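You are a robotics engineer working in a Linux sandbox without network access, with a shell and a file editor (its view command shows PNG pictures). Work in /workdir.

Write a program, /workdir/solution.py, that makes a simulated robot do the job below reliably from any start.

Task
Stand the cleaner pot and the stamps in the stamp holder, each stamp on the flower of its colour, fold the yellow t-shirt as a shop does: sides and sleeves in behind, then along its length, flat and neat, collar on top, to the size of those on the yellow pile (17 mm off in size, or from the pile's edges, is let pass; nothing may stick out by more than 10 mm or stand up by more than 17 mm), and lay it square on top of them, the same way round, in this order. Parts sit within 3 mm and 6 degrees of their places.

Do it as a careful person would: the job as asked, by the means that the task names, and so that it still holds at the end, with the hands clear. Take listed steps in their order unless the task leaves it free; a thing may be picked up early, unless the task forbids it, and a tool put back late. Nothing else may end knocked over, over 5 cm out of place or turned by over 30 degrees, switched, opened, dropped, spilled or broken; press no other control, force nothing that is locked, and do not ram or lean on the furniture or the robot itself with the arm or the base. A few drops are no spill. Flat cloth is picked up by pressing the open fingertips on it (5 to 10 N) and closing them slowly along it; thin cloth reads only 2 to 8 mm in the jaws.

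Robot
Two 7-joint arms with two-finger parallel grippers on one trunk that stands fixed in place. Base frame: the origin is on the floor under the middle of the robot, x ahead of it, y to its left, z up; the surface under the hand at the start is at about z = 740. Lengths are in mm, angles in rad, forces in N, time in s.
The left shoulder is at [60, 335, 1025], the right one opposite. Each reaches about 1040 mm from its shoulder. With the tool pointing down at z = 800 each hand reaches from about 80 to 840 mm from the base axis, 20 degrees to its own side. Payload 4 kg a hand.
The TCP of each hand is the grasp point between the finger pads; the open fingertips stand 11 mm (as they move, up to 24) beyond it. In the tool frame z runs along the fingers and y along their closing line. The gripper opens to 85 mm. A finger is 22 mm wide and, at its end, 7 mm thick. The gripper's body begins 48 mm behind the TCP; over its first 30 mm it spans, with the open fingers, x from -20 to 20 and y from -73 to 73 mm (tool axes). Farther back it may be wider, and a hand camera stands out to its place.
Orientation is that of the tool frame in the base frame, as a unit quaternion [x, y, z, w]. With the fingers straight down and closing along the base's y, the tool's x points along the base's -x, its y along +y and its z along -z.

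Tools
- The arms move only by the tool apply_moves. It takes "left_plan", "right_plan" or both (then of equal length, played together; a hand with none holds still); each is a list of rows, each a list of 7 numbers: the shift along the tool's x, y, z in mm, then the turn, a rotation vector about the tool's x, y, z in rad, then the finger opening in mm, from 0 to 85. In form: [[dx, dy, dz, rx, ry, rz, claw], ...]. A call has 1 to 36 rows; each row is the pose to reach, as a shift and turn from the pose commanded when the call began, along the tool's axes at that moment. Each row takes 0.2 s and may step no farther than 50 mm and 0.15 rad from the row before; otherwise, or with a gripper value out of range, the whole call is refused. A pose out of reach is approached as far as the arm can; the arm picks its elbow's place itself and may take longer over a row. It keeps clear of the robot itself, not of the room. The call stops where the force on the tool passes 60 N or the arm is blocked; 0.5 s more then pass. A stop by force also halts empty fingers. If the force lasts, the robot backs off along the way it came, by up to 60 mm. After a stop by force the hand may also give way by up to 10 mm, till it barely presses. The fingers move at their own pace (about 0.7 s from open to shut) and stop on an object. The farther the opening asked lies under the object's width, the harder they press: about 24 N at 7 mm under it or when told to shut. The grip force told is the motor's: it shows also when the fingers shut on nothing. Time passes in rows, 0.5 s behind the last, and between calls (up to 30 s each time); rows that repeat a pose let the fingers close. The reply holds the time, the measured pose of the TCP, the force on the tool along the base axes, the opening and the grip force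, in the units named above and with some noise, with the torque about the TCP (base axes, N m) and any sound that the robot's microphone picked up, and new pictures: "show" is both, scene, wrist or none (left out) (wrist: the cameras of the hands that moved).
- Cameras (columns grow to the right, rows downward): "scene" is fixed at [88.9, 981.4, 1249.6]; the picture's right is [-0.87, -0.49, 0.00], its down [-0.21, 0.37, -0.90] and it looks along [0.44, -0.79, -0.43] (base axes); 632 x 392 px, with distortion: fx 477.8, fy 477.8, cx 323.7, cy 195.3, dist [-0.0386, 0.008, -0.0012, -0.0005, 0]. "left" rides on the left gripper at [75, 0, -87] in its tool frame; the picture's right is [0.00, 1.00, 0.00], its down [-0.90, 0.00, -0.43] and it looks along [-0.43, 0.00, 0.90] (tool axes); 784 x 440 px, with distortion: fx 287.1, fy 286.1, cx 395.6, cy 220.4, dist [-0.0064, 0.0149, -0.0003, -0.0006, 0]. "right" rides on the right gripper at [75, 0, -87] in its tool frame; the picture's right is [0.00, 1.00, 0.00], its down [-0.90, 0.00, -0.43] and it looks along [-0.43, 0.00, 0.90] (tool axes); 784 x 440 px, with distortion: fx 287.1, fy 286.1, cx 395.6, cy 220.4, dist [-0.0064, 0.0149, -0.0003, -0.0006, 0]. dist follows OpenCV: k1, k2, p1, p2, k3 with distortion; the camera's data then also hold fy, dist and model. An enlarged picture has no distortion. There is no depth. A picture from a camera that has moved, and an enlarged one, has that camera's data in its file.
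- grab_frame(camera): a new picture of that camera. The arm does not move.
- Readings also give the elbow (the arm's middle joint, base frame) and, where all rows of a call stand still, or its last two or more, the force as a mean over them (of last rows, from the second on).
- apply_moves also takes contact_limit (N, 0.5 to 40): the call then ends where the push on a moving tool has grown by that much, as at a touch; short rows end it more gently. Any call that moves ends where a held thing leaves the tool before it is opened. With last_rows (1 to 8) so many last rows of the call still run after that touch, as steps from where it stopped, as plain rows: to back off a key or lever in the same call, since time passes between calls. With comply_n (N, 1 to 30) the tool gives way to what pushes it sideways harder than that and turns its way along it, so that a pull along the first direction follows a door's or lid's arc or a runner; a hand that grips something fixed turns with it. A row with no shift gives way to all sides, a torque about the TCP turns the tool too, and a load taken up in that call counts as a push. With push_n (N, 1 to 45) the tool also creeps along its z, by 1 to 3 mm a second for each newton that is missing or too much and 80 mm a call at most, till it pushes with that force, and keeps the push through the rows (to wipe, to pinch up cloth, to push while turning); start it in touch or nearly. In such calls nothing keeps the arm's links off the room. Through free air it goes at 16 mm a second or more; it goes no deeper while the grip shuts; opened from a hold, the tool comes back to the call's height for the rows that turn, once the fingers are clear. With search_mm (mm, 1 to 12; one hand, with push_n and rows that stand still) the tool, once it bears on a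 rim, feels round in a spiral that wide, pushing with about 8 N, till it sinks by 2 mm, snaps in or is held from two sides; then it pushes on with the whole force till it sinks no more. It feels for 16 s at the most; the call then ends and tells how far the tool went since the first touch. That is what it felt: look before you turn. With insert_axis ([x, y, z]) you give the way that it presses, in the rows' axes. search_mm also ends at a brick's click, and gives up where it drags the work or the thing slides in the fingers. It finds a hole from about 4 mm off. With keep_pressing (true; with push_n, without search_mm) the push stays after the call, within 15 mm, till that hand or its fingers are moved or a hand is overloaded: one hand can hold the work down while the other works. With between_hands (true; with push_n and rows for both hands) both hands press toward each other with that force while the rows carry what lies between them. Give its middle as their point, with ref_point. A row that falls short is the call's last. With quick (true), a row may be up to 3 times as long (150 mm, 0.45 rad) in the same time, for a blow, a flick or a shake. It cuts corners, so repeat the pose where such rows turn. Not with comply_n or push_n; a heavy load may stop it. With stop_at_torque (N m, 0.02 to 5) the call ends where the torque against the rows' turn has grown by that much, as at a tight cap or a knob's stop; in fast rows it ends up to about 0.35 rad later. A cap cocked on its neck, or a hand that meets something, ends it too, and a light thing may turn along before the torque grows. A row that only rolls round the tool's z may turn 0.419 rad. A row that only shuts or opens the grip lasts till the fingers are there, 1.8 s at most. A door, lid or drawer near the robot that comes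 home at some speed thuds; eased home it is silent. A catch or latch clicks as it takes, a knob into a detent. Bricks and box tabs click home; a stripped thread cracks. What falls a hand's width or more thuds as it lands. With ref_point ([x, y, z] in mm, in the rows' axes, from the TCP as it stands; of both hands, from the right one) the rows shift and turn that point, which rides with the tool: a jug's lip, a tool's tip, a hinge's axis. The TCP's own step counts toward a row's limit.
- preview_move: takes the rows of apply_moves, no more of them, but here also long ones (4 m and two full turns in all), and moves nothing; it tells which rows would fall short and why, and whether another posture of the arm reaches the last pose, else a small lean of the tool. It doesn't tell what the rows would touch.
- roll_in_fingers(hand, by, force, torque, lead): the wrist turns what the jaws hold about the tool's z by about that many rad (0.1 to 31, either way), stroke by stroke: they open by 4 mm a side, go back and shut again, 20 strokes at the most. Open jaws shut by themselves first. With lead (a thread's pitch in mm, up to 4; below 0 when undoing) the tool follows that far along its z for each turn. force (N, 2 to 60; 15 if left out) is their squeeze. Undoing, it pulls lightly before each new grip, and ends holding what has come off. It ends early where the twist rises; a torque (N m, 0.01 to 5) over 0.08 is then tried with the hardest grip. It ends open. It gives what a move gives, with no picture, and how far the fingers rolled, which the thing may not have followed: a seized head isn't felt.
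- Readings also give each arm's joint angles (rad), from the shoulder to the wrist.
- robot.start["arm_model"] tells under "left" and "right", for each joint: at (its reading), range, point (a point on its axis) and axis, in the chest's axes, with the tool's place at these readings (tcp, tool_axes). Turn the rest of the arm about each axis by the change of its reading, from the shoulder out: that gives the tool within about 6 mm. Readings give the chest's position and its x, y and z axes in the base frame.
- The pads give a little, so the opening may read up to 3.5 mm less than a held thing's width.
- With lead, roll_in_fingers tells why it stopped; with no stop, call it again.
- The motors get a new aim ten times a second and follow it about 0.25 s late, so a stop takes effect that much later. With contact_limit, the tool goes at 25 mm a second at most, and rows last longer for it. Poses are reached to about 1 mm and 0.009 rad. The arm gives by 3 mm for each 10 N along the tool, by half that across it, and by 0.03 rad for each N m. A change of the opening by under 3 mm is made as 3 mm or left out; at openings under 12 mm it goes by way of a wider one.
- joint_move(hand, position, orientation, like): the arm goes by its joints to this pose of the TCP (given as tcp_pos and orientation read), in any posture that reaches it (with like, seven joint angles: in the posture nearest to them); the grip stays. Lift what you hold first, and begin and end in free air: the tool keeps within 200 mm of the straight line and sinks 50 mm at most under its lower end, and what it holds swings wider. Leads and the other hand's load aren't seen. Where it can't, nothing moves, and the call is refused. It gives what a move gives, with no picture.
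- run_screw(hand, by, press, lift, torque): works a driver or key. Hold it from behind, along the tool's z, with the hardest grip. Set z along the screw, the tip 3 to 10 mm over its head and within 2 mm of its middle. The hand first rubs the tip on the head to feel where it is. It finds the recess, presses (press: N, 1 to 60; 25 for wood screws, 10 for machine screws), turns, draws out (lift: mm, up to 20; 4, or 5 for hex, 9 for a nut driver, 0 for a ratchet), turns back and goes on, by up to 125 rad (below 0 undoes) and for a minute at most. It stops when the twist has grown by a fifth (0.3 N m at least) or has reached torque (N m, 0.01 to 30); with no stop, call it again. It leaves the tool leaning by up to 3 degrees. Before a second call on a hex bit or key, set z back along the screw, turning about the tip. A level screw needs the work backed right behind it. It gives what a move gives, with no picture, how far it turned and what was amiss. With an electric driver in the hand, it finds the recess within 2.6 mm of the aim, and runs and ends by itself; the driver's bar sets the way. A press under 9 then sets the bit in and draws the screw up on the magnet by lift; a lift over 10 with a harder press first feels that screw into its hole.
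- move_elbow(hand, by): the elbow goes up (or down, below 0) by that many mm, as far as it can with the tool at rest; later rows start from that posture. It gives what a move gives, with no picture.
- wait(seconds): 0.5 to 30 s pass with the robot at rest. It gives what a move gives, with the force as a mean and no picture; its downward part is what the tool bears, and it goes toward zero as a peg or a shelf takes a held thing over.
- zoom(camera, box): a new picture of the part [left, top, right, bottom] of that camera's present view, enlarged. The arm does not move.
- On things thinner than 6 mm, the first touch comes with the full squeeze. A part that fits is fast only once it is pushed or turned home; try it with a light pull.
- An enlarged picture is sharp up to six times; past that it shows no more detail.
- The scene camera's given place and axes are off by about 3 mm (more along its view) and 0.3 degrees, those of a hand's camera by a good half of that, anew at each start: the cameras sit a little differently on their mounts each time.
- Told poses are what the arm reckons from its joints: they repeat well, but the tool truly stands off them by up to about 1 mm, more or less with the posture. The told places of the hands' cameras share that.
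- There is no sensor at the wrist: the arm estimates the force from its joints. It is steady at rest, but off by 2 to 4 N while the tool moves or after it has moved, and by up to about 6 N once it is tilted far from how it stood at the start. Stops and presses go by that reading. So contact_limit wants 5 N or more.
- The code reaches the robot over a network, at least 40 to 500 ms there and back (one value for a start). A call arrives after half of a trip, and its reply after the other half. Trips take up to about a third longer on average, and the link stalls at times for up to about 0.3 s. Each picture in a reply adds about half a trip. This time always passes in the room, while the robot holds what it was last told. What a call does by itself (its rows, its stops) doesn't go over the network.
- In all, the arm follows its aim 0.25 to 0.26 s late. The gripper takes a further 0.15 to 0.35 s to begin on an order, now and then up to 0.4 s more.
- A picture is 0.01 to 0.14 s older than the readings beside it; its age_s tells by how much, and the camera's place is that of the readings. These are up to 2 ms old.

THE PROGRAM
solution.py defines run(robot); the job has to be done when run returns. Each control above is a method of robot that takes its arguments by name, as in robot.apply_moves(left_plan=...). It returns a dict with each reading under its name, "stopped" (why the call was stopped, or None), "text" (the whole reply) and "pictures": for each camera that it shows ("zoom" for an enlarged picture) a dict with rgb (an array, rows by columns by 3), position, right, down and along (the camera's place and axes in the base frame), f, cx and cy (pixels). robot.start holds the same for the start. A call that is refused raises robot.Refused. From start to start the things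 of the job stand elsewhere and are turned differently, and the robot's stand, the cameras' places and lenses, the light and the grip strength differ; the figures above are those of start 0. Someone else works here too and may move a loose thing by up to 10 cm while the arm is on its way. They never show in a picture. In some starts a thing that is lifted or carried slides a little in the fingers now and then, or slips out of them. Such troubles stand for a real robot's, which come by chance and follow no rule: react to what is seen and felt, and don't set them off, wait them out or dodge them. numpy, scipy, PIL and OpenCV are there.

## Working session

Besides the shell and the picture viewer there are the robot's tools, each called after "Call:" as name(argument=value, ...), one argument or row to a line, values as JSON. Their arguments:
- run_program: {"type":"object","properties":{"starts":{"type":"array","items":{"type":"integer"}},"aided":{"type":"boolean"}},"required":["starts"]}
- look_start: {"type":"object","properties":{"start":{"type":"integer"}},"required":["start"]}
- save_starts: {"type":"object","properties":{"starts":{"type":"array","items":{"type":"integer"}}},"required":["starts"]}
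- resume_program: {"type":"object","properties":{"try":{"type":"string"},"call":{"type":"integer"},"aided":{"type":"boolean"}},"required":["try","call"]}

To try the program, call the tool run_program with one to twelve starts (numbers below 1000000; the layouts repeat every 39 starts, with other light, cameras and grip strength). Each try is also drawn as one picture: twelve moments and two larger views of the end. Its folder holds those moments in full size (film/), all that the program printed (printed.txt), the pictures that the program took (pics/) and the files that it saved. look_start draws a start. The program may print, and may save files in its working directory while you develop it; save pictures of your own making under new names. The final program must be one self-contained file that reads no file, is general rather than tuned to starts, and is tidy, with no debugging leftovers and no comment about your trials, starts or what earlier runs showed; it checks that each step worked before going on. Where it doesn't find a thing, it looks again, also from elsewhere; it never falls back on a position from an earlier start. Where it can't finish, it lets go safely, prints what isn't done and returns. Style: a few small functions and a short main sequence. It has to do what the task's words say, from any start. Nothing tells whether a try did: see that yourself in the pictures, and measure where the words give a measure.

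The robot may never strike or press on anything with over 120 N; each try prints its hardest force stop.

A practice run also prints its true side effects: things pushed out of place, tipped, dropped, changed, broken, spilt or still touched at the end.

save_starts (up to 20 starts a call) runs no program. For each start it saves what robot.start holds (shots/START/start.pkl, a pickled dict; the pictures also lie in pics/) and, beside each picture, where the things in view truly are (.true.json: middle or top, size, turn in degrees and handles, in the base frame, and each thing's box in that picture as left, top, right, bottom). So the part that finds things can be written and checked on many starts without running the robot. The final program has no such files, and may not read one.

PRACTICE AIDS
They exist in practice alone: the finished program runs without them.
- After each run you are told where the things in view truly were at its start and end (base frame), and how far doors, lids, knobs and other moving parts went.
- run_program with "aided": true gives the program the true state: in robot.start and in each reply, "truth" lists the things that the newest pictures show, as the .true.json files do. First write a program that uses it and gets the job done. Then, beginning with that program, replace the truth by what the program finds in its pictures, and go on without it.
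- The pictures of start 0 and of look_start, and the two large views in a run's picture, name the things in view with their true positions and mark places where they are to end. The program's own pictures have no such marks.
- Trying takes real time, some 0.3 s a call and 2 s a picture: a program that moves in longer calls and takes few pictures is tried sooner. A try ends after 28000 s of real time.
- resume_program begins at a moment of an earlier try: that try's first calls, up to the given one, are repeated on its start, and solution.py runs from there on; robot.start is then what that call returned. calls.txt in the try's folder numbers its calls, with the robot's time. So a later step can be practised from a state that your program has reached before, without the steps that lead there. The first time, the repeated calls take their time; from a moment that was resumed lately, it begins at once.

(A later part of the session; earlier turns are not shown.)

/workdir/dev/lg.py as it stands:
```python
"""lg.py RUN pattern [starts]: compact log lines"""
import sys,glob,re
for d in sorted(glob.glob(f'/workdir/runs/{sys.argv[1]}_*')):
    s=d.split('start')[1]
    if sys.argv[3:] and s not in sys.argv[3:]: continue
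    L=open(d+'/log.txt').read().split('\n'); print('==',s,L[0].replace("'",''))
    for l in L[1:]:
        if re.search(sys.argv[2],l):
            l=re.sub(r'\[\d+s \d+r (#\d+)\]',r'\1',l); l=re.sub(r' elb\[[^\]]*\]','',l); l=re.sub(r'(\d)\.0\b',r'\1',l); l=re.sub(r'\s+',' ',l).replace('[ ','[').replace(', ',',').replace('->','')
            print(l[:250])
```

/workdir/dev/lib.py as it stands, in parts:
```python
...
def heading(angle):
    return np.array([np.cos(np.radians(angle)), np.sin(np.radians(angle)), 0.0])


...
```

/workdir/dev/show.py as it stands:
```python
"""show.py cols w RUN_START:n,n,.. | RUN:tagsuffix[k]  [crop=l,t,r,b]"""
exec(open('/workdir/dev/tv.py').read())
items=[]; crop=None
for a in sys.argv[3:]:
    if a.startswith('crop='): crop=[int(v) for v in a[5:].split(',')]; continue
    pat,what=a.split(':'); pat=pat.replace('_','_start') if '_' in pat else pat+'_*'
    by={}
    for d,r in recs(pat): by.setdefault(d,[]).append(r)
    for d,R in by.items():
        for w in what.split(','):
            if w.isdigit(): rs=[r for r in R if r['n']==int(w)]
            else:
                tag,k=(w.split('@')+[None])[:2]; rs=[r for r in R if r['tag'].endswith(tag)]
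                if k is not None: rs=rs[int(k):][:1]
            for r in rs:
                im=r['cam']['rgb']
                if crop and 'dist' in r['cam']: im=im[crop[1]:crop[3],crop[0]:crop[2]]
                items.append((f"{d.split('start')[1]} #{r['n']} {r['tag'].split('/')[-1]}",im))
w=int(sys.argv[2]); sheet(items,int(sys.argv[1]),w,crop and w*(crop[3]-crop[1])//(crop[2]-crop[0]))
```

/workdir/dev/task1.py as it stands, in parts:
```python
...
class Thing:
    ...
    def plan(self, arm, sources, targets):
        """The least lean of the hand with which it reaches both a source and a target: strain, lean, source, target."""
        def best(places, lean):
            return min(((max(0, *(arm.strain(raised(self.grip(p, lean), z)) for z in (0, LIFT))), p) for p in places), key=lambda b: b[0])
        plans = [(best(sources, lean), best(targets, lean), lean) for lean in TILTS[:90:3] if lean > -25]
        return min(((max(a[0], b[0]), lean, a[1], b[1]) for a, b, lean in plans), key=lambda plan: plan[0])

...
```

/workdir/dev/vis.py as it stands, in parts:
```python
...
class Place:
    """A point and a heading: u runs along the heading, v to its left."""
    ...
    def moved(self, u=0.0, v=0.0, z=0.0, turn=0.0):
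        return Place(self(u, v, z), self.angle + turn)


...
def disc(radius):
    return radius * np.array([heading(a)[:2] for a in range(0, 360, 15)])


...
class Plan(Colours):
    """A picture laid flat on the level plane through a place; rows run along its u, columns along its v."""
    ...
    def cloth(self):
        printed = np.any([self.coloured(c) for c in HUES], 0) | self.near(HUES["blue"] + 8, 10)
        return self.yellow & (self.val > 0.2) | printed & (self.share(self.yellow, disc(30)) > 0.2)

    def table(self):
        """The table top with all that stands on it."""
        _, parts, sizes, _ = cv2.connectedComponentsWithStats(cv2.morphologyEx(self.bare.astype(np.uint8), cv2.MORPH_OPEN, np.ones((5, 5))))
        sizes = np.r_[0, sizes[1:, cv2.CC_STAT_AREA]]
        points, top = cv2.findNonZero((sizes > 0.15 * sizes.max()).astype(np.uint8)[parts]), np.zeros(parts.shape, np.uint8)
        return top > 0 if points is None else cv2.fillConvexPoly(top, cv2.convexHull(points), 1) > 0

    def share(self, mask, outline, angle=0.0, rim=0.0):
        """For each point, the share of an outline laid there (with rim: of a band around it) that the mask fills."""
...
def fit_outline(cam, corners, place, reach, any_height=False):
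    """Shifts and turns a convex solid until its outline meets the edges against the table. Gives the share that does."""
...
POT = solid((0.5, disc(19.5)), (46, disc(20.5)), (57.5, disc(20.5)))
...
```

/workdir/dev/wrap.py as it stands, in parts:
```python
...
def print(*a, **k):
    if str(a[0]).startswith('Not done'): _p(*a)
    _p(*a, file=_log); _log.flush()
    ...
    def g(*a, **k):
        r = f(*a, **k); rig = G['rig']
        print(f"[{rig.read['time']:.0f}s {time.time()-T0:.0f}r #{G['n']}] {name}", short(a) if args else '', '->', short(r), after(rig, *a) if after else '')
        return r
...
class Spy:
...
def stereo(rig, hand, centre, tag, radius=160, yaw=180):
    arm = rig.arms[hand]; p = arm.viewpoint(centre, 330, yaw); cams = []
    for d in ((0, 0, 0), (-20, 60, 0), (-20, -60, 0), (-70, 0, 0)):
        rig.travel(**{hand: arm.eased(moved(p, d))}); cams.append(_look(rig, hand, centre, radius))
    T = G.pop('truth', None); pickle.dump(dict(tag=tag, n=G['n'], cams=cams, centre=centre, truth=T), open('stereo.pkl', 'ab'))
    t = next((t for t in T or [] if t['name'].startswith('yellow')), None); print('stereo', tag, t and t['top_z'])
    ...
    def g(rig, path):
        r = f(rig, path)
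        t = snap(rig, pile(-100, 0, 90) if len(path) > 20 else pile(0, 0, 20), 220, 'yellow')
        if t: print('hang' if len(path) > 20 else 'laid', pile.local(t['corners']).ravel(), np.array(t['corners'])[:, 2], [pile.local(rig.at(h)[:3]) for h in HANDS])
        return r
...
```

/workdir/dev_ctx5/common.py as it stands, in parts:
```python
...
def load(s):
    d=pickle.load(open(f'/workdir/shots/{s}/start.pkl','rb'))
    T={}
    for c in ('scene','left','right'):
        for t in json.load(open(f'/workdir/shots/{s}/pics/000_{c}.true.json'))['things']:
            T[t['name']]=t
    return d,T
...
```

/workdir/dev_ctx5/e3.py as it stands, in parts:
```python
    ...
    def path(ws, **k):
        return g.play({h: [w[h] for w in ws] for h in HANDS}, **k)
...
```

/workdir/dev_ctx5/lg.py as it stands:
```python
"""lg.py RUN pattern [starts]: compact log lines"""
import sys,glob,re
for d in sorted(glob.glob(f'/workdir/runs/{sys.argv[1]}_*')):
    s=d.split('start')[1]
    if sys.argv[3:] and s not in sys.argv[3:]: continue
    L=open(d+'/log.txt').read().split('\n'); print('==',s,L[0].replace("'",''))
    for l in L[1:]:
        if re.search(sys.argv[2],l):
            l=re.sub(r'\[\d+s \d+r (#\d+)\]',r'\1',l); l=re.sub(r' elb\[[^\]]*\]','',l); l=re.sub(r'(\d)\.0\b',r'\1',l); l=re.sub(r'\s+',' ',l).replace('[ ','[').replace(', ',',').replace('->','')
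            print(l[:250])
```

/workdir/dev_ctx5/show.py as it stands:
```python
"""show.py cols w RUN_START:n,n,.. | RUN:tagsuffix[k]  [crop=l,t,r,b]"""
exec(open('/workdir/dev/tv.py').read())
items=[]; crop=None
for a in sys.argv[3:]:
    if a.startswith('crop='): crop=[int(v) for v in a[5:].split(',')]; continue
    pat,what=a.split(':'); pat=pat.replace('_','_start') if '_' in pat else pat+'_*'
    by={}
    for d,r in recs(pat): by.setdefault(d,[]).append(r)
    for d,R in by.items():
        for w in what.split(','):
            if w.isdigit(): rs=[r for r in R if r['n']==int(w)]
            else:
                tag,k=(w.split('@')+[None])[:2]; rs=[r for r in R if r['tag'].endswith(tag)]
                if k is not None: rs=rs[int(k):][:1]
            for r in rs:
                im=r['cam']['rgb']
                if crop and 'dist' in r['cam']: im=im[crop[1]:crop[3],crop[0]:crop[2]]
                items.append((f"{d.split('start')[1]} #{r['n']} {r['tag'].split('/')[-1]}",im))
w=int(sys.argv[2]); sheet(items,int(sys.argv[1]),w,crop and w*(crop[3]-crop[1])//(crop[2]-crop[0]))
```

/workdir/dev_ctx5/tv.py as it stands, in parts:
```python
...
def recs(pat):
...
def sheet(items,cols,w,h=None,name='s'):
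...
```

```bash
cd /workdir; python3 dev/lg.py 022 '^(first|patted|stereo|pat |  !!)|lay_again|False' | cut -c1-170 | grep -v 'fit ' | sed 's/wipe2: 24, //'; cut -c1-200 runs/022_start274/log.txt | head -30
```

```text
== 274 layout 1 {z4: 22, open4: 26, wipe4: 12, stereo: 1, pat: (10, 0)}
== 276 layout 3 {z4: 17, open4: 44, wipe4: 0, stereo: 1, pat: (8, 36)}
stereo strip 766
stereo packet 776
 !! #214 apply_moves fold_shirt/fold_shirt/stack/stack None ['left hand out of reach,approached as far as the arm can: row 3 (row 3: the arm would meet the other arm; sho
#214 follow  False l[359.3 -523.2 969.4 52.2 -32.5 204.7] w7.3 r[414.8 -636.7 968.5 28.1 28. 204.7] w8.4
first [110. -86.9 101.2 84.1 -108.9 88.7 -104.3 -99.1] hem [74.6 40.2 68.8 -35.2] neck [112.3 -2.3] 817
stereo pile 817
pat [75. -62.8] [797.7 -0.1 -0.1]
pat [74.5 62.4] [796.1 0.1 0.1]
patted [113.5 -84.1 99.4 94.8 -108.5 89.6 -103.9 -98.2] hem [75.4 42. 68.8 -35.2] neck [113.2 -0.4] 816
stereo patted 816
== 277 layout 4 {z4: 13, open4: 44, wipe4: 0, stereo: 1, pat: (20, 0)}
stereo strip 769
stereo packet 772
first [114.8 -80.8 103.3 96.3 -99.7 100.1 -98.4 -97.9] hem [76.9 50.6 76.1 -43.4] neck [114.5 0.2] 819
stereo pile 819
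pat [76.5 -63.2] [788.3 -0.2 -0.3]
pat [77.5 62. ] [787. 0.3 0.1]
patted [117.8 -80.8 105.3 97.3 -99.7 100.1 -97.4 -97.9] hem [77.9 50.6 77.1 -43.4] neck [117.5 0.2] 815
stereo patted 815
== 279 layout 6 {z4: 16, open4: 30, wipe4: 14, stereo: 1, pat: (10, 0)}
stereo strip 764
stereo packet 774
first [104.8 -76.9 95.6 99. -114.3 94.4 -108.9 -84.6] hem [68.1 32.8 66.9 -32. ] neck [106. 7.5] 816
stereo pile 816
pat [75.1 -62.4] [787.9 0.3 -0.3]
pat [75.6 62.5] [787.4 -0. 0.2]
patted [106. -76.2 96.1 101. -114.3 94.4 -108. -84.9] hem [68.1 32.8 66.9 -32. ] neck [108.2 8. ] 814
stereo patted 814
== 281 layout 8 {z4: 22, open4: 26, wipe4: 12, stereo: 1, pat: (8, 36)}
stereo strip 769
 !! #192 apply_moves fold_shirt/fold_shirt None ['left hand out of reach,approached as far as the arm can: row 14 (row 14: the arm would meet the other arm; short by 14 m
stereo packet 774
first [113.4 -66.6 103.6 93.7 -102.5 91.1 -90.5 -99.3] hem [76.9 27.4 73.1 -40.5] neck [109.4 6.5] 818
stereo pile 818
pat [75. -62.1] [791.5 -0. 0.3]
pat [75. 62.7] [789. 0.1 -0.1]
patted [114.4 -66.6 104.7 95.7 -102.5 91.1 -90.5 -99.3] hem [76.9 29.4 73.1 -40.5] neck [111.4 7.5] 817
stereo patted 817
== 282 layout 9 {z4: 17, open4: 44, wipe4: 0, stereo: 1, pat: (20, 0)}
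stereo strip 772
stereo packet 779
first [108.2 -83.5 113.4 79.4 -98.4 89. -85.4 -100.4] hem [88.3 36.1 82.1 -46.8] neck [104.1 -10.4] 828
stereo pile 828
pat [76. -62.3] [787.8 0.1 -0.3]
pat [76.5 62.6] [787.5 0.6 0.2]
patted [117.2 -81.7 114.5 82.4 -97.4 89. -85.4 -100.4] hem [88.3 36.1 83.1 -48.8] neck [107.1 -9.4] 821
stereo patted 821
== 283 layout 10 {z4: 13, open4: 44, wipe4: 0, stereo: 1, pat: (10, 0)}
stereo strip 768
stereo packet 777
first [100.7 89.7 -96. 97.1 -105.5 -90.7 102.1 -81.6] hem [75.2 37.9 75. -44.8] neck [109.8 -2.9] 822
stereo pile 822
pat [76.1 -62.4] [789.8 0.1 -0.4]
pat [75.1 62.2] [788.2 -0.1 0.2]
patted [100.6 90.7 -97.1 98. -105.5 -90.7 103.2 -82.4] hem [75.2 37.9 74. -44.9] neck [110.8 -2.8] 819
stereo patted 819
== 284 layout 11 {z4: 16, open4: 30, wipe4: 14, stereo: 1, pat: (8, 36)}
#92 insert  False 
stereo strip 768
stereo packet 775
first [106.1 89.7 -97.7 93. -106.5 -94.7 98.7 -96.3] hem [80.4 36.8 74.6 -51.1] neck [111.5 -4.4] 821
stereo pile 821
pat [75.2 -61.8] [791. 0.2 0.1]
pat [75.1 62.2] [795.4 -0.1 -0.1]
patted [107.2 92.3 -98. 93.9 -106.9 -93.8 103.2 -96.6] hem [80.5 39.1 74.8 -54.2] neck [114.7 -4.2] 815
stereo patted 815
== 287 layout 14 {z4: 22, open4: 26, wipe4: 12, stereo: 1, pat: (20, 0)}
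stereo strip 770
stereo packet 775
first [104.8 -82.1 99.5 85. -109.3 92.4 -104.1 -97.9] hem [76.5 47.7 73.9 -40.7] neck [107.5 -7.8] 826
stereo pile 826
pat [76.9 -61.9] [787.8 0. -0.3]
pat [76.6 62.7] [787.5 0.1 -0.1]
patted [103.4 -84.9 100.8 86.9 -109.3 92.4 -104.1 -97.9] hem [77.3 46.6 73.9 -40.7] neck [108.5 -7.9] 820
stereo patted 820
== 289 layout 16 {z4: 17, open4: 44, wipe4: 0, stereo: 1, pat: (10, 0)}
stereo strip 766
stereo packet 777
first [108.9 -91.6 110.4 79. -99.6 84.9 -103.6 -104.8] hem [74. 23. 74.5 -56.4] neck [115.7 -12.2] 820
stereo pile 820
pat [75.1 -62. ] [788.3 0.2 0. ]
pat [76.4 62. ] [788.2 0. -0.2]
patted [111.9 -88.3 111.9 80.6 -100.5 85.2 -103.6 -104.8] hem [74. 23. 75.4 -56.6] neck [118.9 -12.1] 817
stereo patted 817
== 290 layout 17 {z4: 13, open4: 44, wipe4: 0, stereo: 1, pat: (8, 36)}
stereo strip 774
stereo packet 772
first [107.7 78.2 -101.1 94.1 -98.6 -101.3 108. -85.2] hem [76.4 24.6 76.1 -57.1] neck [117. -7.3] 821
stereo pile 821
pat [74.7 -62.1] [804.1 0.1 0.1]
pat [75. 61.7] [803.6 0.1 -0. ]
patted [109.2 82.4 -100.2 94.2 -98.6 -101.3 110.9 -91.8] hem [76.4 24.6 76.4 -59.1] neck [118.1 -8.2] 818
stereo patted 818
== 291 layout 18 {z4: 16, open4: 30, wipe4: 14, stereo: 1, pat: (20, 0)}
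#33 insert  False 
#35 spot_fallen  (P(552,-0.7,787,0) False) ('pot',[[551,-1,772],-96,0])
#37 spot_fallen  (P(553,-0.7,787,0) False) ('pot',[[551,-1,772],-96,0])
stereo strip 777
stereo packet 778
first [127.4 -51.9 102.1 89. -106.7 80.5 -76.7 -103.2] hem [73.3 45.1 78.2 -31. ] neck [89.8 7.3] 820
stereo pile 820
pat [76.5 -62.2] [787.5 0.1 0.2]
pat [77.2 61.7] [787.8 0.4 -0.3]
patted [130.6 -51.7 104.2 92.6 -106.7 80.5 -76.7 -103.2] hem [73.6 46. 79.2 -31.2] neck [95.5 8.9] 818
stereo patted 818
layout 1 {'wipe2': 24, 'z4': 22, 'open4': 26, 'wipe4': 12, 'stereo': 1, 'pat': (10, 0)}
[20s 19r #6] search  -> P(670.0,453.5,740,0.0) 
[23s 24r #8] refit  -> True ('P(671.3,453.9,740,0.2)', 0.0, [[671.0, 450.0, 751.0], -90.0, 0])
[24s 27r #10] refit  -> True ('P(670.6,453.0,740,0.2)', np.float64(2.3), [[671.0, 450.0, 751.0], -90.0, 0])
[24s 27r #10] lacks  -> (pot purple pink orange red blue green) 
[30s 34r #13] search  -> P(802.0,-298.1,740,0.0) 
[33s 38r #15] search  -> P(614.0,-192.8,740,0.0) 
[37s 43r #17] fit  -> P(805.6,-297.0,740,1.9) ('pot', [[807.0, -294.0, 769.0], 95.0, 0])
[38s 46r #19] fit  -> None ('pot', [[766.0, -252.0, 769.0], 94.0, 0])
[38s 46r #19] bring_nearer  -> None 
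[40s 50r #21] spot_fallen  -> None ('pot', [[759.0, -244.0, 769.0], 94.0, 0])
[40s 50r #21] rescue  -> None 
[46s 57r #24] refit  -> True ('P(670.7,453.2,740,0.2)', np.float64(2.3), [[671.0, 450.0, 751.0], -90.0, 0])
[46s 57r #24] lacks  -> (pot purple pink orange red blue green) 
[51s 63r #27] search  -> P(756.0,-248.3,740,0.0) 
[54s 67r #29] search  -> P(614.0,-193.2,740,0.0) 
[58s 72r #31] fit  -> None ('pot', [[759.0, -244.0, 769.0], 94.0, 0])
[58s 72r #31] bring_nearer  -> None 
[60s 76r #33] spot_fallen  -> None ('pot', [[759.0, -244.0, 769.0], 94.0, 0])
[60s 76r #33] rescue  -> None 
[66s 84r #36] refit  -> True ('P(670.4,452.9,740,0.2)', np.float64(2.3), [[671.0, 450.0, 751.0], -90.0, 0])
[66s 84r #36] lacks  -> (pot purple pink orange red blue green) 
[72s 91r #39] search  -> P(756.0,-249.5,740,0.0) 
[75s 95r #41] search  -> P(454.0,239.2,740,0.0) 
[79s 100r #43] fit  -> None ('pot', [[759.0, -244.0, 769.0], 94.0, 0])
[79s 100r #43] bring_nearer  -> None 
[81s 104r #45] spot_fallen  -> None ('pot', [[759.0, -244.0, 769.0], 94.0, 0])
[81s 104r #45] rescue  -> None 
[87s 112r #48] refit  -> True ('P(670.7,453.0,740,0.2)', np.float64(2.3), [[671.0, 450.0, 751.0], -90.0, 0])
[87s 112r #48] lacks  -> (pot purple pink orange red blue green) 
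```

```bash
cd /workdir && cat > dev/st.py <<'E'
"""st.py RUN tags [starts]: stereo height maps -> viz/s.png"""
exec(open('/workdir/dev/tv.py').read())
def height(cams,place,half,hs,grain=1.0,win=15):
    cost=[]
    for h in hs:
        P_=[Plan(c,place.moved(z=h),half,grain) for c in cams]; g=[]
        for p in P_:
            a=np.log(p.rgb+.05); a=a-cv2.GaussianBlur(a,(0,0),2.0); a/=np.sqrt(cv2.GaussianBlur((a*a).sum(2),(0,0),3)+1e-4)[...,None]; g.append(a)
        c=sum((g[i]*g[j]).sum(2)*(P_[i].seen&P_[j].seen) for i in range(len(g)) for j in range(i))
        cost.append(cv2.GaussianBlur(c,(0,0),4))
    cost=np.array(cost); from scipy.ndimage import gaussian_filter1d,median_filter
    cost=gaussian_filter1d(cost,.7,0); H=median_filter(np.array(hs,float)[cost.argmax(0)],7)
    return H,cost.max(0)/6,Plan(cams[0],place.moved(z=np.median(H)),half,grain)
def maps(run,tags,starts=None):
  for d in sorted(glob.glob(f'/workdir/runs/{run}_*')):
    if not os.path.exists(d+'/stereo.pkl') or (starts and d.split('start')[1] not in starts): continue
    with open(d+'/stereo.pkl','rb') as f:
        while True:
            try: r=pickle.load(f)
            except EOFError: break
            if r['tag'] not in tags: continue
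            T={t['name'].split()[0]:t for t in r['truth'][::-1]}; on=r['tag'] not in('strip','packet')
            base=782 if on else 740; place=Place((*(T['folded']['centre'] if on and 'folded' in T else r['centre'])[:2],base),T['folded']['yaw']+90 if on and 'folded' in T else 90 if r['tag']=='packet' else -90)
            yield d.split('start')[1],r,T,height(r['cams'],place,(135,120),list(np.arange(0,52,1.5)))
if __name__=='__main__':
    items=[]
    for s,r,T,(H,q,p) in maps(sys.argv[1],sys.argv[2].split(','),sys.argv[3:]):
        m=cv2.erode(p.cloth().astype(np.uint8),np.ones((9,9)))>0; ok=m&(q>.2); col=cv2.applyColorMap(np.clip(H*255/45,0,255).astype(np.uint8),cv2.COLORMAP_TURBO)[...,::-1]/255.
        im=np.where(ok[...,None],col*(.45+.7*p.val[...,None]),p.rgb*.6)[::-1,::-1]; pc=np.percentile(H[ok],(10,50,90,99))
        top=T['yellow']['top_z']-(740 if r['tag'] in('strip','packet') else 782) if 'yellow' in T else 0
        print(s,r['tag'],pc,top,round(ok.sum()/m.sum(),2)); items.append((f"{s} {r['tag']} {pc[1]:.0f} {pc[3]:.0f} {top:.0f}",im))
    sheet(items,int(os.environ.get('C',8)),196,220)
E
time python3 dev/st.py 022 strip,packet,pile,patted 277 279 282 284 287 289 290 291
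```

```text
277 strip [ 0.  10.5 16.5 24. ] 29.0 0.98
277 packet [16.5 22.5 28.5 31.5] 32.0 0.85
277 pile [13.5 19.5 30.  34.5] 37.0 0.95
277 patted [12.  19.5 27.  30. ] 33.0 0.93
279 strip [ 4.5 12.  16.5 21. ] 24.0 0.96
279 packet [ 6.  22.5 31.5 34.5] 34.0 0.96
279 pile [13.5 19.5 27.  31.5] 34.0 0.92
279 patted [12.  19.5 27.  30. ] 32.0 0.95
282 strip [ 1.5  9.  16.5 21. ] 32.0 0.96
282 packet [16.5 25.5 31.5 36. ] 39.0 0.99
282 pile [10.5 19.5 34.5 42. ] 46.0 0.88
282 patted [ 9.  19.5 31.5 36. ] 39.0 0.92
284 strip [ 6. 15. 21. 27.] 28.0 1.0
284 packet [16.5 24.  30.  34.5] 35.0 0.99
284 pile [15.  22.5 34.5 40.5] 39.0 0.97
284 patted [15.  22.5 30.  34.5] 33.0 0.98
287 strip [ 3. 12. 18. 24.] 30.0 0.97
287 packet [16.5 24.  31.5 33. ] 35.0 0.99
287 pile [ 9.  18.  30.  43.5] 44.0 0.92
287 patted [ 9. 18. 27. 36.] 38.0 0.96
289 strip [ 4.5 13.5 19.5 22.5] 26.0 1.0
289 packet [16.5 24.  30.  34.5] 37.0 0.75
289 pile [16.5 21.  30.  36. ] 38.0 0.93
289 patted [15.  19.5 30.  34.5] 35.0 0.92
290 strip [ 3.  12.  19.5 27. ] 34.0 1.0
290 packet [16.5 22.5 28.5 31.5] 32.0 1.0
290 pile [10.5 21.  31.5 37.5] 39.0 0.95
290 patted [12.  19.5 28.5 34.5] 36.0 0.98
291 strip [ 1.5 10.5 18.  27. ] 37.0 1.0
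291 packet [16.5 25.5 31.5 39. ] 38.0 0.99
291 pile [15.  21.  31.5 34.5] 38.0 0.96
291 patted [15.  21.  31.5 34.5] 36.0 0.98
real	0m54.262s
user	0m54.066s
sys	0m0.216s
```

View /workdir/viz/s.png

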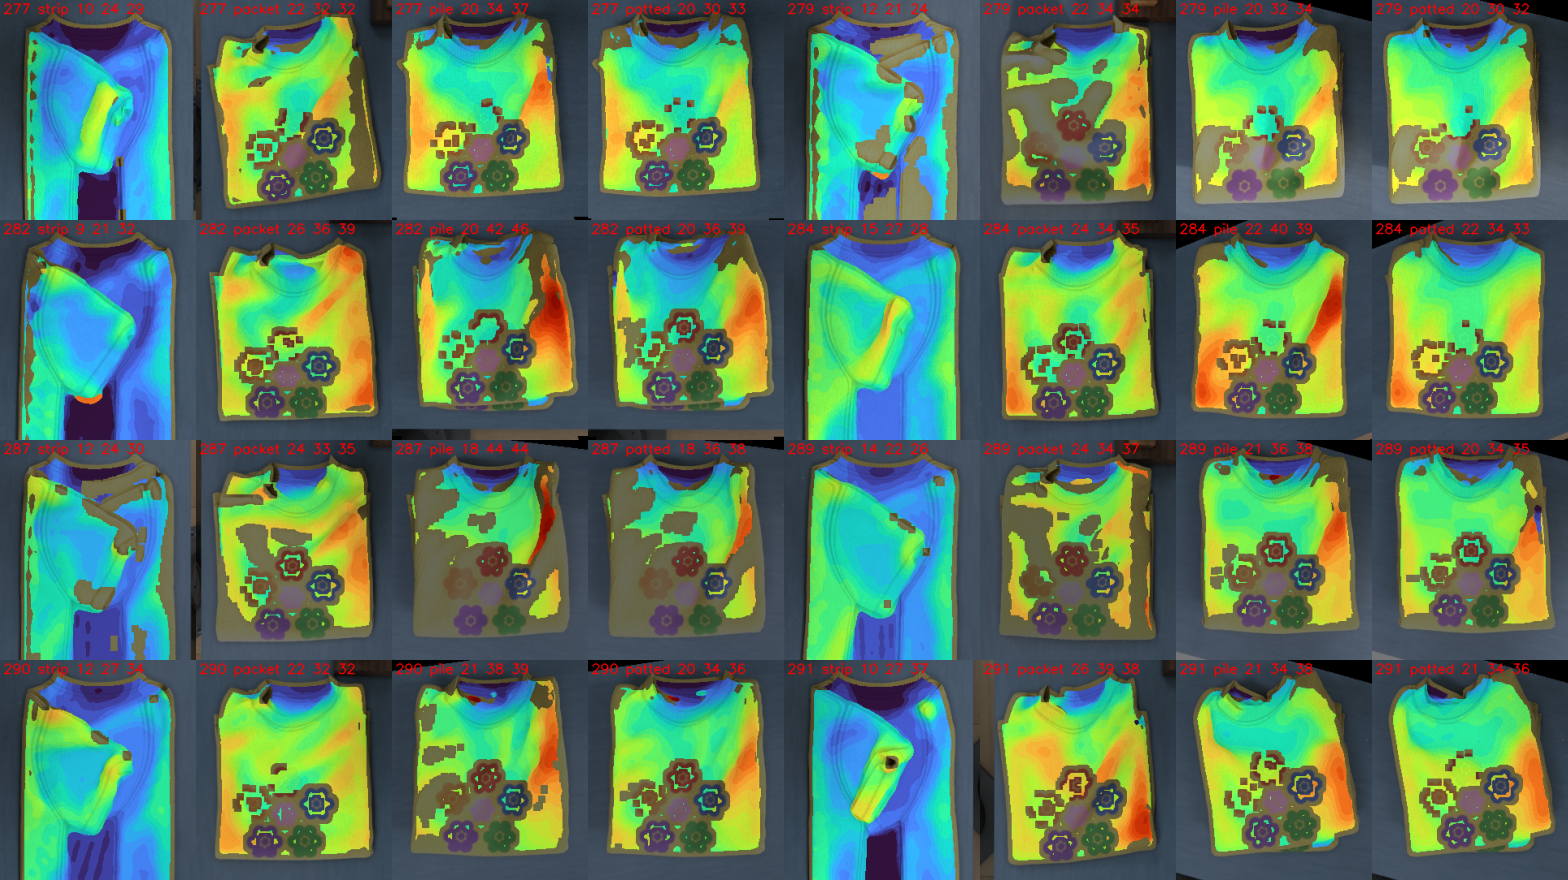

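```bash
cd /workdir && cat > dev/top.py <<'E'
"""top.py RUN [tag]: ortho views of the finished pile with the pile's true box and the let-pass band"""
exec(open('/workdir/dev/tv.py').read())
items=[]; last={}
for d,r in recs(sys.argv[1]+'_*'):
    if r['tag'].endswith(sys.argv[2] if len(sys.argv)>2 else 'fold_shirt') and 'dist' in r['cam']: last[d]=r
for d,r in last.items():
    F=[t for t in r['truth'] or [] if t['name'].startswith('folded')]
    if not F: continue
    t=max(F,key=lambda t:t['centre'][2]); place=Place((*t['centre'][:2],797),t['yaw']+90); g=.6
    im=(np.clip(Plan(r['cam'],place,(150,130),g).rgb[::-1,::-1],0,1)*255).astype(np.uint8).copy(); c=np.array(im.shape[1::-1])/2
    cv2.rectangle(im,tuple((c-np.array((94.5,114.5))/g).astype(int)),tuple((c+np.array((94.5,114.5))/g).astype(int)),(255,0,0),1)
    y=r['T'].get('yellow'); items.append((d.split('start')[1]+f" top {y and y['top_z']}",im))
sheet(items,6,260,300)
E
python3 dev/top.py 022; cp viz/s.png viz/t.png; python3 dev/show.py 3 500 022_274:17,19,21,31 022_291:31,33; sed -n 5,16p runs/022_start291/log.txt | cut -c1-200; tail -n 16 runs/022_start276/log.txt | head -9 | cut -c1-420
```

```text
[26s 28r #10] lacks  -> (pot purple pink orange red blue green) 
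[32s 36r #13] search  -> P(910.0,-287.2,740,0.0) 
[35s 40r #15] search  -> P(554.0,-0.7,740,0.0) 
[39s 45r #17] fit  -> P(912.8,-286.1,740,41.9) ('pot', [[912.0, -284.0, 769.0], 169.0, 0])
[41s 48r #19] fit  -> P(913.0,-286.1,740,55.4) ('pot', [[912.0, -284.0, 769.0], 169.0, 0])
[47s 56r #23] held_place  -> P(913.0,-287.7,818,37.3) 
[57s 76r #27] lower  -> 1.84 (array([-0.6,  1.4,  1.8, -0.2,  0.2,  0.2]), 40.0)
[60s 84r #28] bring_nearer  -> P(554.0,-0.7,740,0.0) 
[66s 93r #31] refit  -> True ('P(723.4,400.1,740,-0.2)', np.float64(-0.2), [[721.0, 400.0, 751.0], -90.0, 0])
[66s 93r #31] lacks  -> (pot purple pink orange red blue green) 
[70s 98r #33] fit  -> None ('pot', [[551.0, -1.0, 772.0], -96.0, 0])
[70s 98r #33] insert  -> False 
[335s 818r #195] follow  -> True l[418.4 170.9 758.9  13.9   6.1 203.6] w3.2 r[550.9 168.2 757.9  -0.1   5.  178.9] w3.5
[346s 855r #199] measure  -> Cloth P(475.0,-16.8,740,90.3) area 35472 u 0..225 v 15:-94..96 56:-92..92 98:-92..91 139:-93..91 180:-91..93 ends -74:1..219 0:71..217 74:0..202 [776.0]
stereo packet 776.0
[367s 976r #210] holds  -> True l aim[ 12.    3.1 270.3  64. ] got[ 8.6 -1.6  1.7] w8.1 elb[ 248  175 1367] r aim[-12.    4.9 270.3  64. ] got[-5.   3.3  2.2] w9.2 elb[ 427 -141 1100]
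[376s 1125r #212] follow  -> True l[ 351.6 -526.2  977.5   51.   -33.9  204. ] w7.3 r[ 404.9 -639.4  983.3   27.4   28.1  204.5] w8.4
hang [ -82.4  -75.1  -84.7   88.6 -198.7   86.8 -193.5  -97. ] [1024. 1010.  862.  874.] [array([-121.6,   68.9]), array([-120. ,  -56.2])]
  !! #214 apply_moves fold_shirt/fold_shirt/stack/stack None ['left hand out of reach, approached as far as the arm can: row 3 (row 3: the arm would meet the other arm; short by 7.0 mm and 0.017 rad)'] [52.1, -63.1, 1174.9] [-36.1, -698.1, 1205.0] [341.4, -512.0, 980.9] [404.0, -647.5, 987.0]
[377s 1150r #214] follow  -> False l[ 359.3 -523.2  969.4   52.2  -32.5  204.7] w7.3 r[ 414.8 -636.7  968.5   28.1   28.   204.7] w8.4
laid [ -73.4  -77.   -77.1   88.5 -193.    89.6 -186.   -92.7] [1009. 1002.  855.  858.] [array([-113.3,   68.5]), array([-109.8,  -57.8])]
```

View /workdir/viz/t.png

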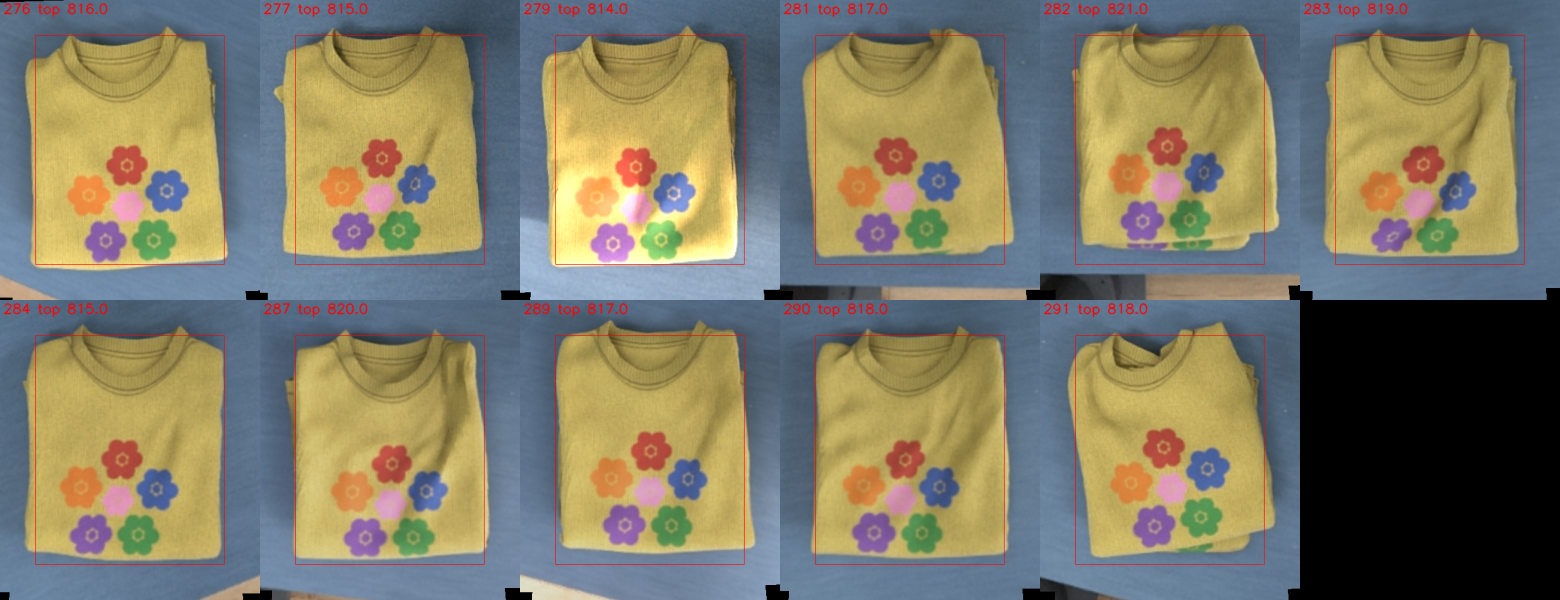

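View /workdir/viz/s.png

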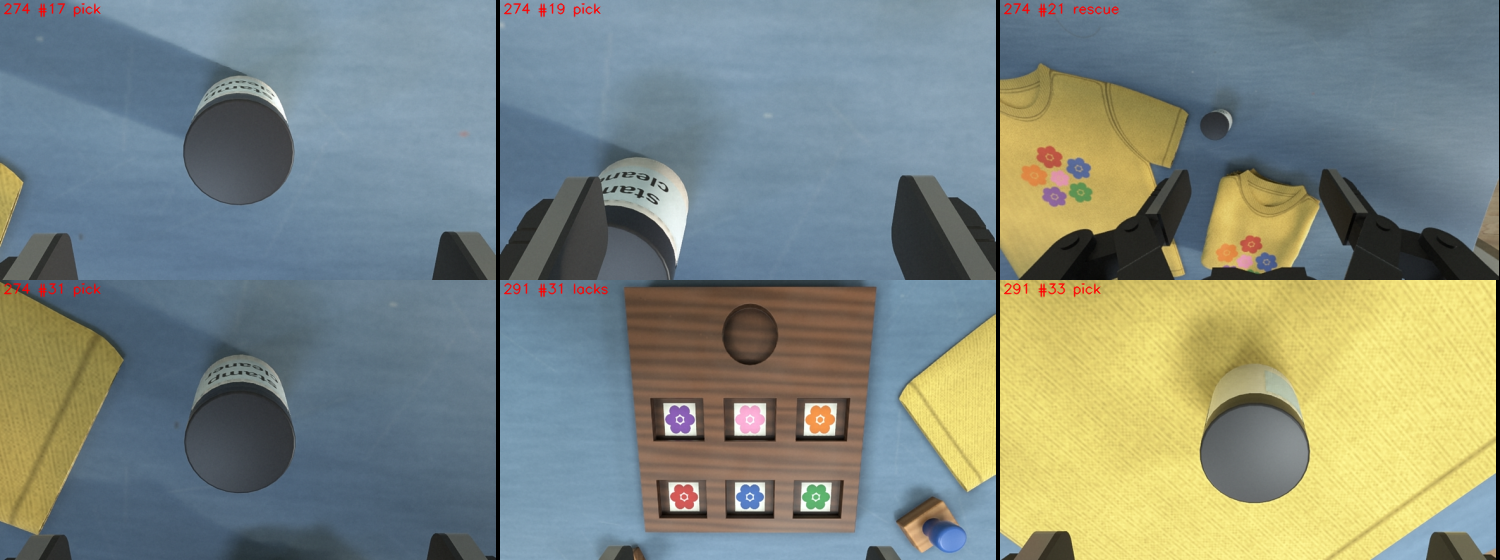

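```bash
cd /workdir && python3 - <<'E'
exec(open('/workdir/dev/tv.py').read())
items=[]
for d,r in list(recs('022_start274'))+list(recs('022_start291')):
    if r['tag'].endswith('pick') and r['n'] in(17,31,33,43) and 'cleaner' in r['T']:
        near=Place((*r['T']['cleaner']['centre'][:2],740)); plan=Plan(r['cam'],near.moved(z=55),(80,80),1); i=(80,80)
        print(d,r['n'],[round(float(x[i]),2) for x in (plan.share(plan.bare|plan.yellow,disc(25),rim=36),plan.share(plan.table(),disc(20)),plan.share(plan.grey,disc(20)),plan.share(plan.grey,disc(20),rim=20),plan.hue,plan.sat,plan.val)],np.percentile(plan.sat[68:92,68:92],(10,50,90)).round(2).tolist(),fit_outline(r['cam'],POT,near,8)[0])
E
cat > dev/pk.py <<'E'
"""pk.py RUN: strip, packet and pile views per start"""
exec(open('/workdir/dev/tv.py').read())
import re
items=[]; by={}
for d,r in recs(sys.argv[1]+'_*'):
    if r['tag'].endswith('measure') and (len(sys.argv)<3 or d.split('start')[1] in sys.argv[2:]): by.setdefault(d,[]).append(r)
for d,R in by.items():
    L=open(f'/workdir/runs/{d}/log.txt').read(); ms=re.findall(r'#(\d+)\] measure  -> Cloth P\(([-\d.]+),([-\d.]+),740,([-\d.]+)\)',L)
    r=[r for r in R if r['hand']=='left']
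    if not r: continue
    r=r[0]; m=[m for m in ms if int(m[0])<r['n']][-1]; strip=Place((float(m[1]),float(m[2]),740),float(m[3])); g=.6
    im=(np.clip(Plan(r['cam'],strip.moved(90,0,18,180),(150,130),g).rgb[::-1,::-1],0,1)*255).astype(np.uint8).copy(); c=np.array(im.shape[1::-1])/2
    cv2.rectangle(im,tuple((c-np.array((93,90))/g).astype(int)),tuple((c+np.array((93,110))/g).astype(int)),(255,0,0),1); items.append((d.split('start')[1],im))
sheet(items,6,260,300)
E
python3 dev/pk.py 022; for d in runs/022_*; do echo $d $(grep -E 'holds|follow' $d/log.txt | sed -n '5,7p' | sed 's/.*True//; s/elb\[[^]]*\]//g; s/  */ /g; s/\[ /[/g; s/\.[0-9]*//g'); done | cut -c10-330
```

```text
022_start274 17 [0.91, 1.0, 0.68, -0.0, 222.35, 0.18, 0.3] [0.14, 0.17, 0.2] 1.0
022_start274 31 [0.92, 1.0, 0.26, 0.0, 212.52, 0.23, 0.35] [0.19, 0.21, 0.23] 0.99375
022_start274 43 [0.92, 1.0, 0.25, 0.0, 212.22, 0.21, 0.36] [0.19, 0.21, 0.23] 0.9875
022_start291 17 [0.84, 1.0, 0.92, -0.0, 224.66, 0.09, 0.24] [0.05, 0.07, 0.08] 0.75
022_start291 33 [0.9, 0.0, 0.89, -0.0, 213.93, 0.09, 0.44] [0.08, 0.09, 0.1] 0.7625
start274
start276 r aim[0 4 178 40 ] got[1 21 0] w4 l aim[9 -0 153 40 ] got[9 15 1] w3 l[418 170 758 13 6 203] w3 r[550 168 757 -0 5 178] w3 l aim[12 3 270 64 ] got[8 -1 1] w8 r aim[-12 4 270 64 ] got[-5 3 2] w9
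start277 r aim[-0 4 181 40 ] got[0 19 0] w4 l aim[9 0 156 40 ] got[10 14 1] w4 l[411 173 757 13 6 205] w3 r[545 172 758 -0 4 180] w3 l aim[11 3 276 64 ] got[8 -1 1] w8 r aim[-12 5 276 64 ] got[-7 3 3] w8
start279 r aim[0 4 179 40 ] got[1 18 -0] w6 l aim[9 -0 154 40 ] got[10 14 1] w4 l[418 175 758 13 6 204] w4 r[550 171 758 -0 4 179] w4 l aim[12 3 270 64 ] got[9 -1 1] w13 r aim[-12 5 270 64 ] got[-7 4 2] w8
start281 r aim[-0 4 180 40 ] got[2 19 -0 ] w3 l aim[9 -0 155 40 ] got[9 14 0] w3 l[414 271 758 9 7 205] w3 r[547 266 758 3 10 180] w3 l aim[11 13 273 64 ] got[8 -1 1] w7 r aim[-13 22 273 64 ] got[-7 4 5] w8
start282 r aim[0 4 179 40 ] got[1 19 0] w3 l aim[9 -0 154 40 ] got[9 14 1] w3 l[424 305 756 8 6 204] w3 r[557 298 756 7 14 179] w3 l aim[10 14 274 64 ] got[5 -0 3 ] w8 r aim[-11 27 274 64 ] got[-3 7 7] w8
start283 r aim[0 4 179 40 ] got[1 18 0] w5 l aim[9 -0 154 40 ] got[9 14 1] w3 l[420 206 758 12 6 204] w3 r[547 204 758 -0 5 180 ] w3 l aim[11 6 272 64 ] got[7 -0 1] w9 r aim[-12 11 272 64 ] got[-6 4 3] w8
start284 r aim[-0 4 180 40 ] got[1 18 1 ] w3 l aim[9 -0 155 40 ] got[10 15 1] w4 l[418 173 758 13 6 204] w3 r[546 170 760 -0 5 180] w3 l aim[11 3 271 64 ] got[7 -1 1] w9 r aim[-12 5 271 64 ] got[-5 2 3] w8
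start287 r aim[0 4 179 40 ] got[1 19 0] w3 l aim[9 -0 154 40 ] got[10 14 1] w4 l[420 202 759 12 6 204] w4 r[547 202 757 0 5 179] w3 l aim[11 6 271 64 ] got[6 -1 2] w8 r aim[-12 11 271 64 ] got[-4 3 3] w8
start289 r aim[0 4 178 40 ] got[2 20 0] w4 l aim[9 -0 153 40 ] got[10 16 0] w4 l[424 179 757 13 6 203] w4 r[558 170 757 0 5 178] w3 l aim[12 4 270 64 ] got[7 -2 0] w7 r aim[-12 6 270 64 ] got[-5 1 3 ] w10
start290 r aim[0 4 179 40 ] got[1 18 -0 ] w4 l aim[9 -0 154 40 ] got[9 13 1] w4 l[418 174 756 13 6 204] w3 r[548 163 756 0 4 179] w4 l aim[11 3 271 64 ] got[7 -0 1 ] w8 r aim[-12 4 271 64 ] got[-5 3 2] w7
start291 r aim[-0 4 181 40 ] got[1 19 0] w4 l aim[9 -0 156 40 ] got[10 15 1] w4 l[459 265 757 11 7 205] w4 r[589 266 758 7 14 180] w4 l aim[11 7 274 64 ] got[10 0 1] w7 r aim[-11 29 274 64 ] got[-6 5 7] w9
```

View /workdir/viz/s.png

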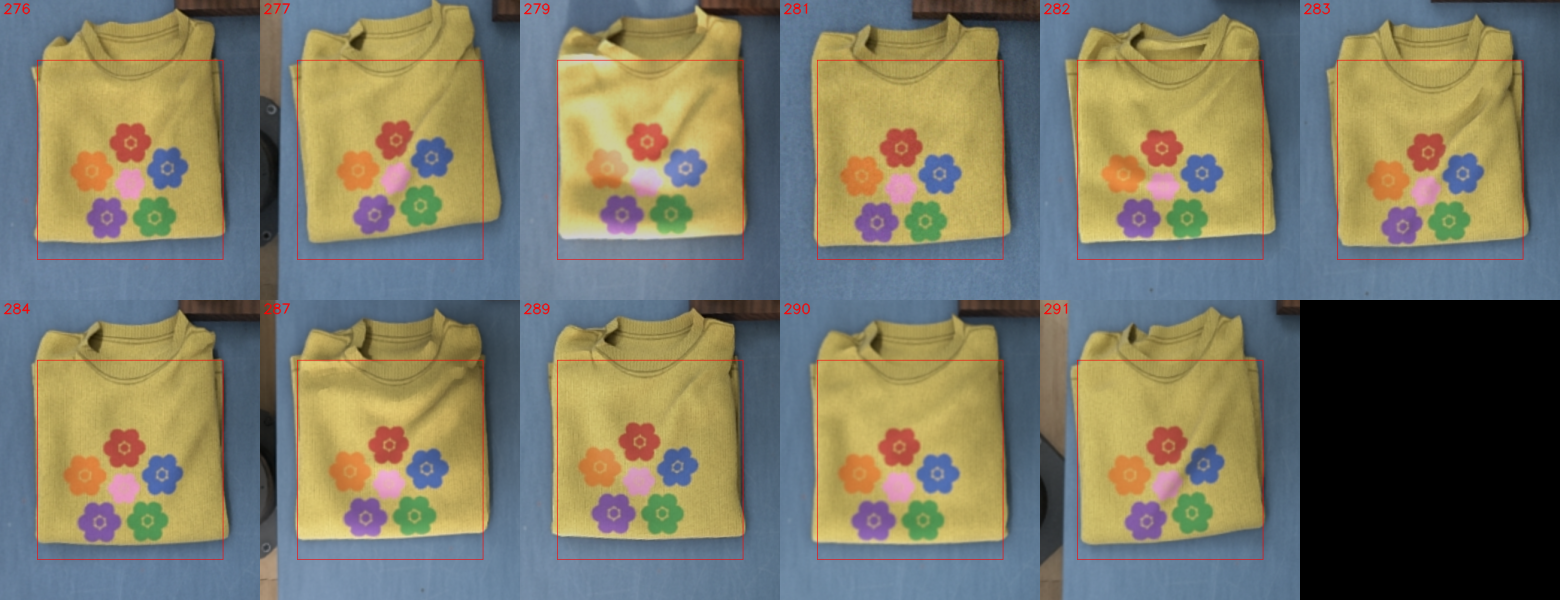

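```bash
cd /workdir && cat > dev/ev4.py <<'E'
exec(open('/workdir/dev/tv.py').read())
rows=[]
for pat in ('017*','018*','019*','020*','021*','022*'):
  for d,r in recs(pat):
    t=r['T'].get('cleaner')
    if not t or t['tilt']>5 or r['tag']=='snap' or t['centre'][2]>790 or not r['tag'].endswith(('search','pick','lacks')): continue
    p=Plan(r['cam'],Place((*t['centre'][:2],t['centre'][2]+28)),(70,70),1); rr=np.hypot(p.u,p.v); lid=rr<14; ring=(rr>45)&p.seen&p.near(211,24)&(p.sat>.1)
    if not p.seen[lid].all() or np.linalg.norm(r['cam']['position'][:2]-np.array(t['centre'][:2]))>450: continue
    rows.append((int(d.split('start')[1]),'dist' in r['cam'],t['centre'][2],np.percentile(p.sat[lid],80),np.percentile(p.val[lid],80),np.percentile((p.sat*p.val)[lid],80),*(np.percentile(x[ring],10) if ring.sum()>500 else np.nan for x in(p.sat,p.val,p.sat*p.val))))
a=np.array(rows); np.set_printoptions(precision=3)
print(len(a)); 
for name,m in (('far',a[:,1]==1),('close',(a[:,1]==0)&(a[:,2]<775)),('holder',(a[:,1]==0)&(a[:,2]>775))):
    print(name,m.sum()); print(np.nanpercentile(a[m][:,3:],(0,2,50,98,100),axis=0))
E
python3 dev/ev4.py
```

```text
736
far 338
[[0.036 0.167 0.007 0.211 0.245 0.073]
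 [0.047 0.181 0.009 0.23  0.308 0.081]
 [0.079 0.211 0.017 0.33  0.486 0.169]
 [0.164 0.335 0.034 0.352 0.569 0.193]
 [0.176 0.361 0.042 0.357 0.592 0.198]]
close 256
[[0.067 0.182 0.014 0.125 0.262 0.043]
 [0.069 0.21  0.018 0.226 0.318 0.068]
 [0.1   0.38  0.035 0.31  0.48  0.158]
 [0.223 0.474 0.087 0.331 0.544 0.181]
 [0.225 0.503 0.088 0.337 0.547 0.182]]
holder 142
[[0.041 0.178 0.009 0.274 0.22  0.061]
 [0.042 0.18  0.009 0.274 0.22  0.061]
 [0.063 0.199 0.012 0.274 0.22  0.061]
 [0.077 0.231 0.015 0.274 0.22  0.061]
 [0.106 0.326 0.033 0.274 0.22  0.061]]
```

```bash
cd /workdir && cat > dev/ev5.py <<'E'
exec(open('/workdir/dev/tv.py').read())
import collections; R=collections.defaultdict(list); rng=np.random.default_rng(0); k=0
for pat in ('018*','019*','020*','021*','022*'):
  for d,r in recs(pat):
    t=r['T'].get('cleaner')
    if not t or t['tilt']>5 or t['centre'][2]>775 or not r['tag'].endswith('pick') or r['cam']['claw']<80 or np.linalg.norm(r['at'][:2]-t['centre'][:2])>12: continue
    true=Place((*t['centre'][:2],740)); _,ref=fit_outline(r['cam'],POT,true,8)
    for off in (6,11,16,25,40):
        s,p=fit_outline(r['cam'],POT,true.moved(*(off*heading(rng.uniform(0,360))[:2])),13); R[off].append((s,np.linalg.norm((p()-ref())[:2])))
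for o,a in R.items():
    a=np.array(a); ok=a[:,0]>.4; print(o,len(a),'accepted',ok.sum(),'max err',a[ok,1].max(initial=0).round(1),'min share',a[:,0].min().round(2), 'max bad share',a[a[:,1]>2,0].max(initial=0).round(2))
E
python3 dev/ev5.py; grep -h -A3 'search  ->' runs/02[0-2]*/log.txt | grep -c pot
```

```text
6 119 accepted 119 max err 0.7 min share 0.66 max bad share 0.0
11 119 accepted 118 max err 0.6 min share 0.18 max bad share 0.18
16 119 accepted 111 max err 1.0 min share 0.07 max bad share 0.31
25 119 accepted 43 max err 41.4 min share 0.04 max bad share 0.41
40 119 accepted 5 max err 0.4 min share 0.02 max bad share 0.4
212
```

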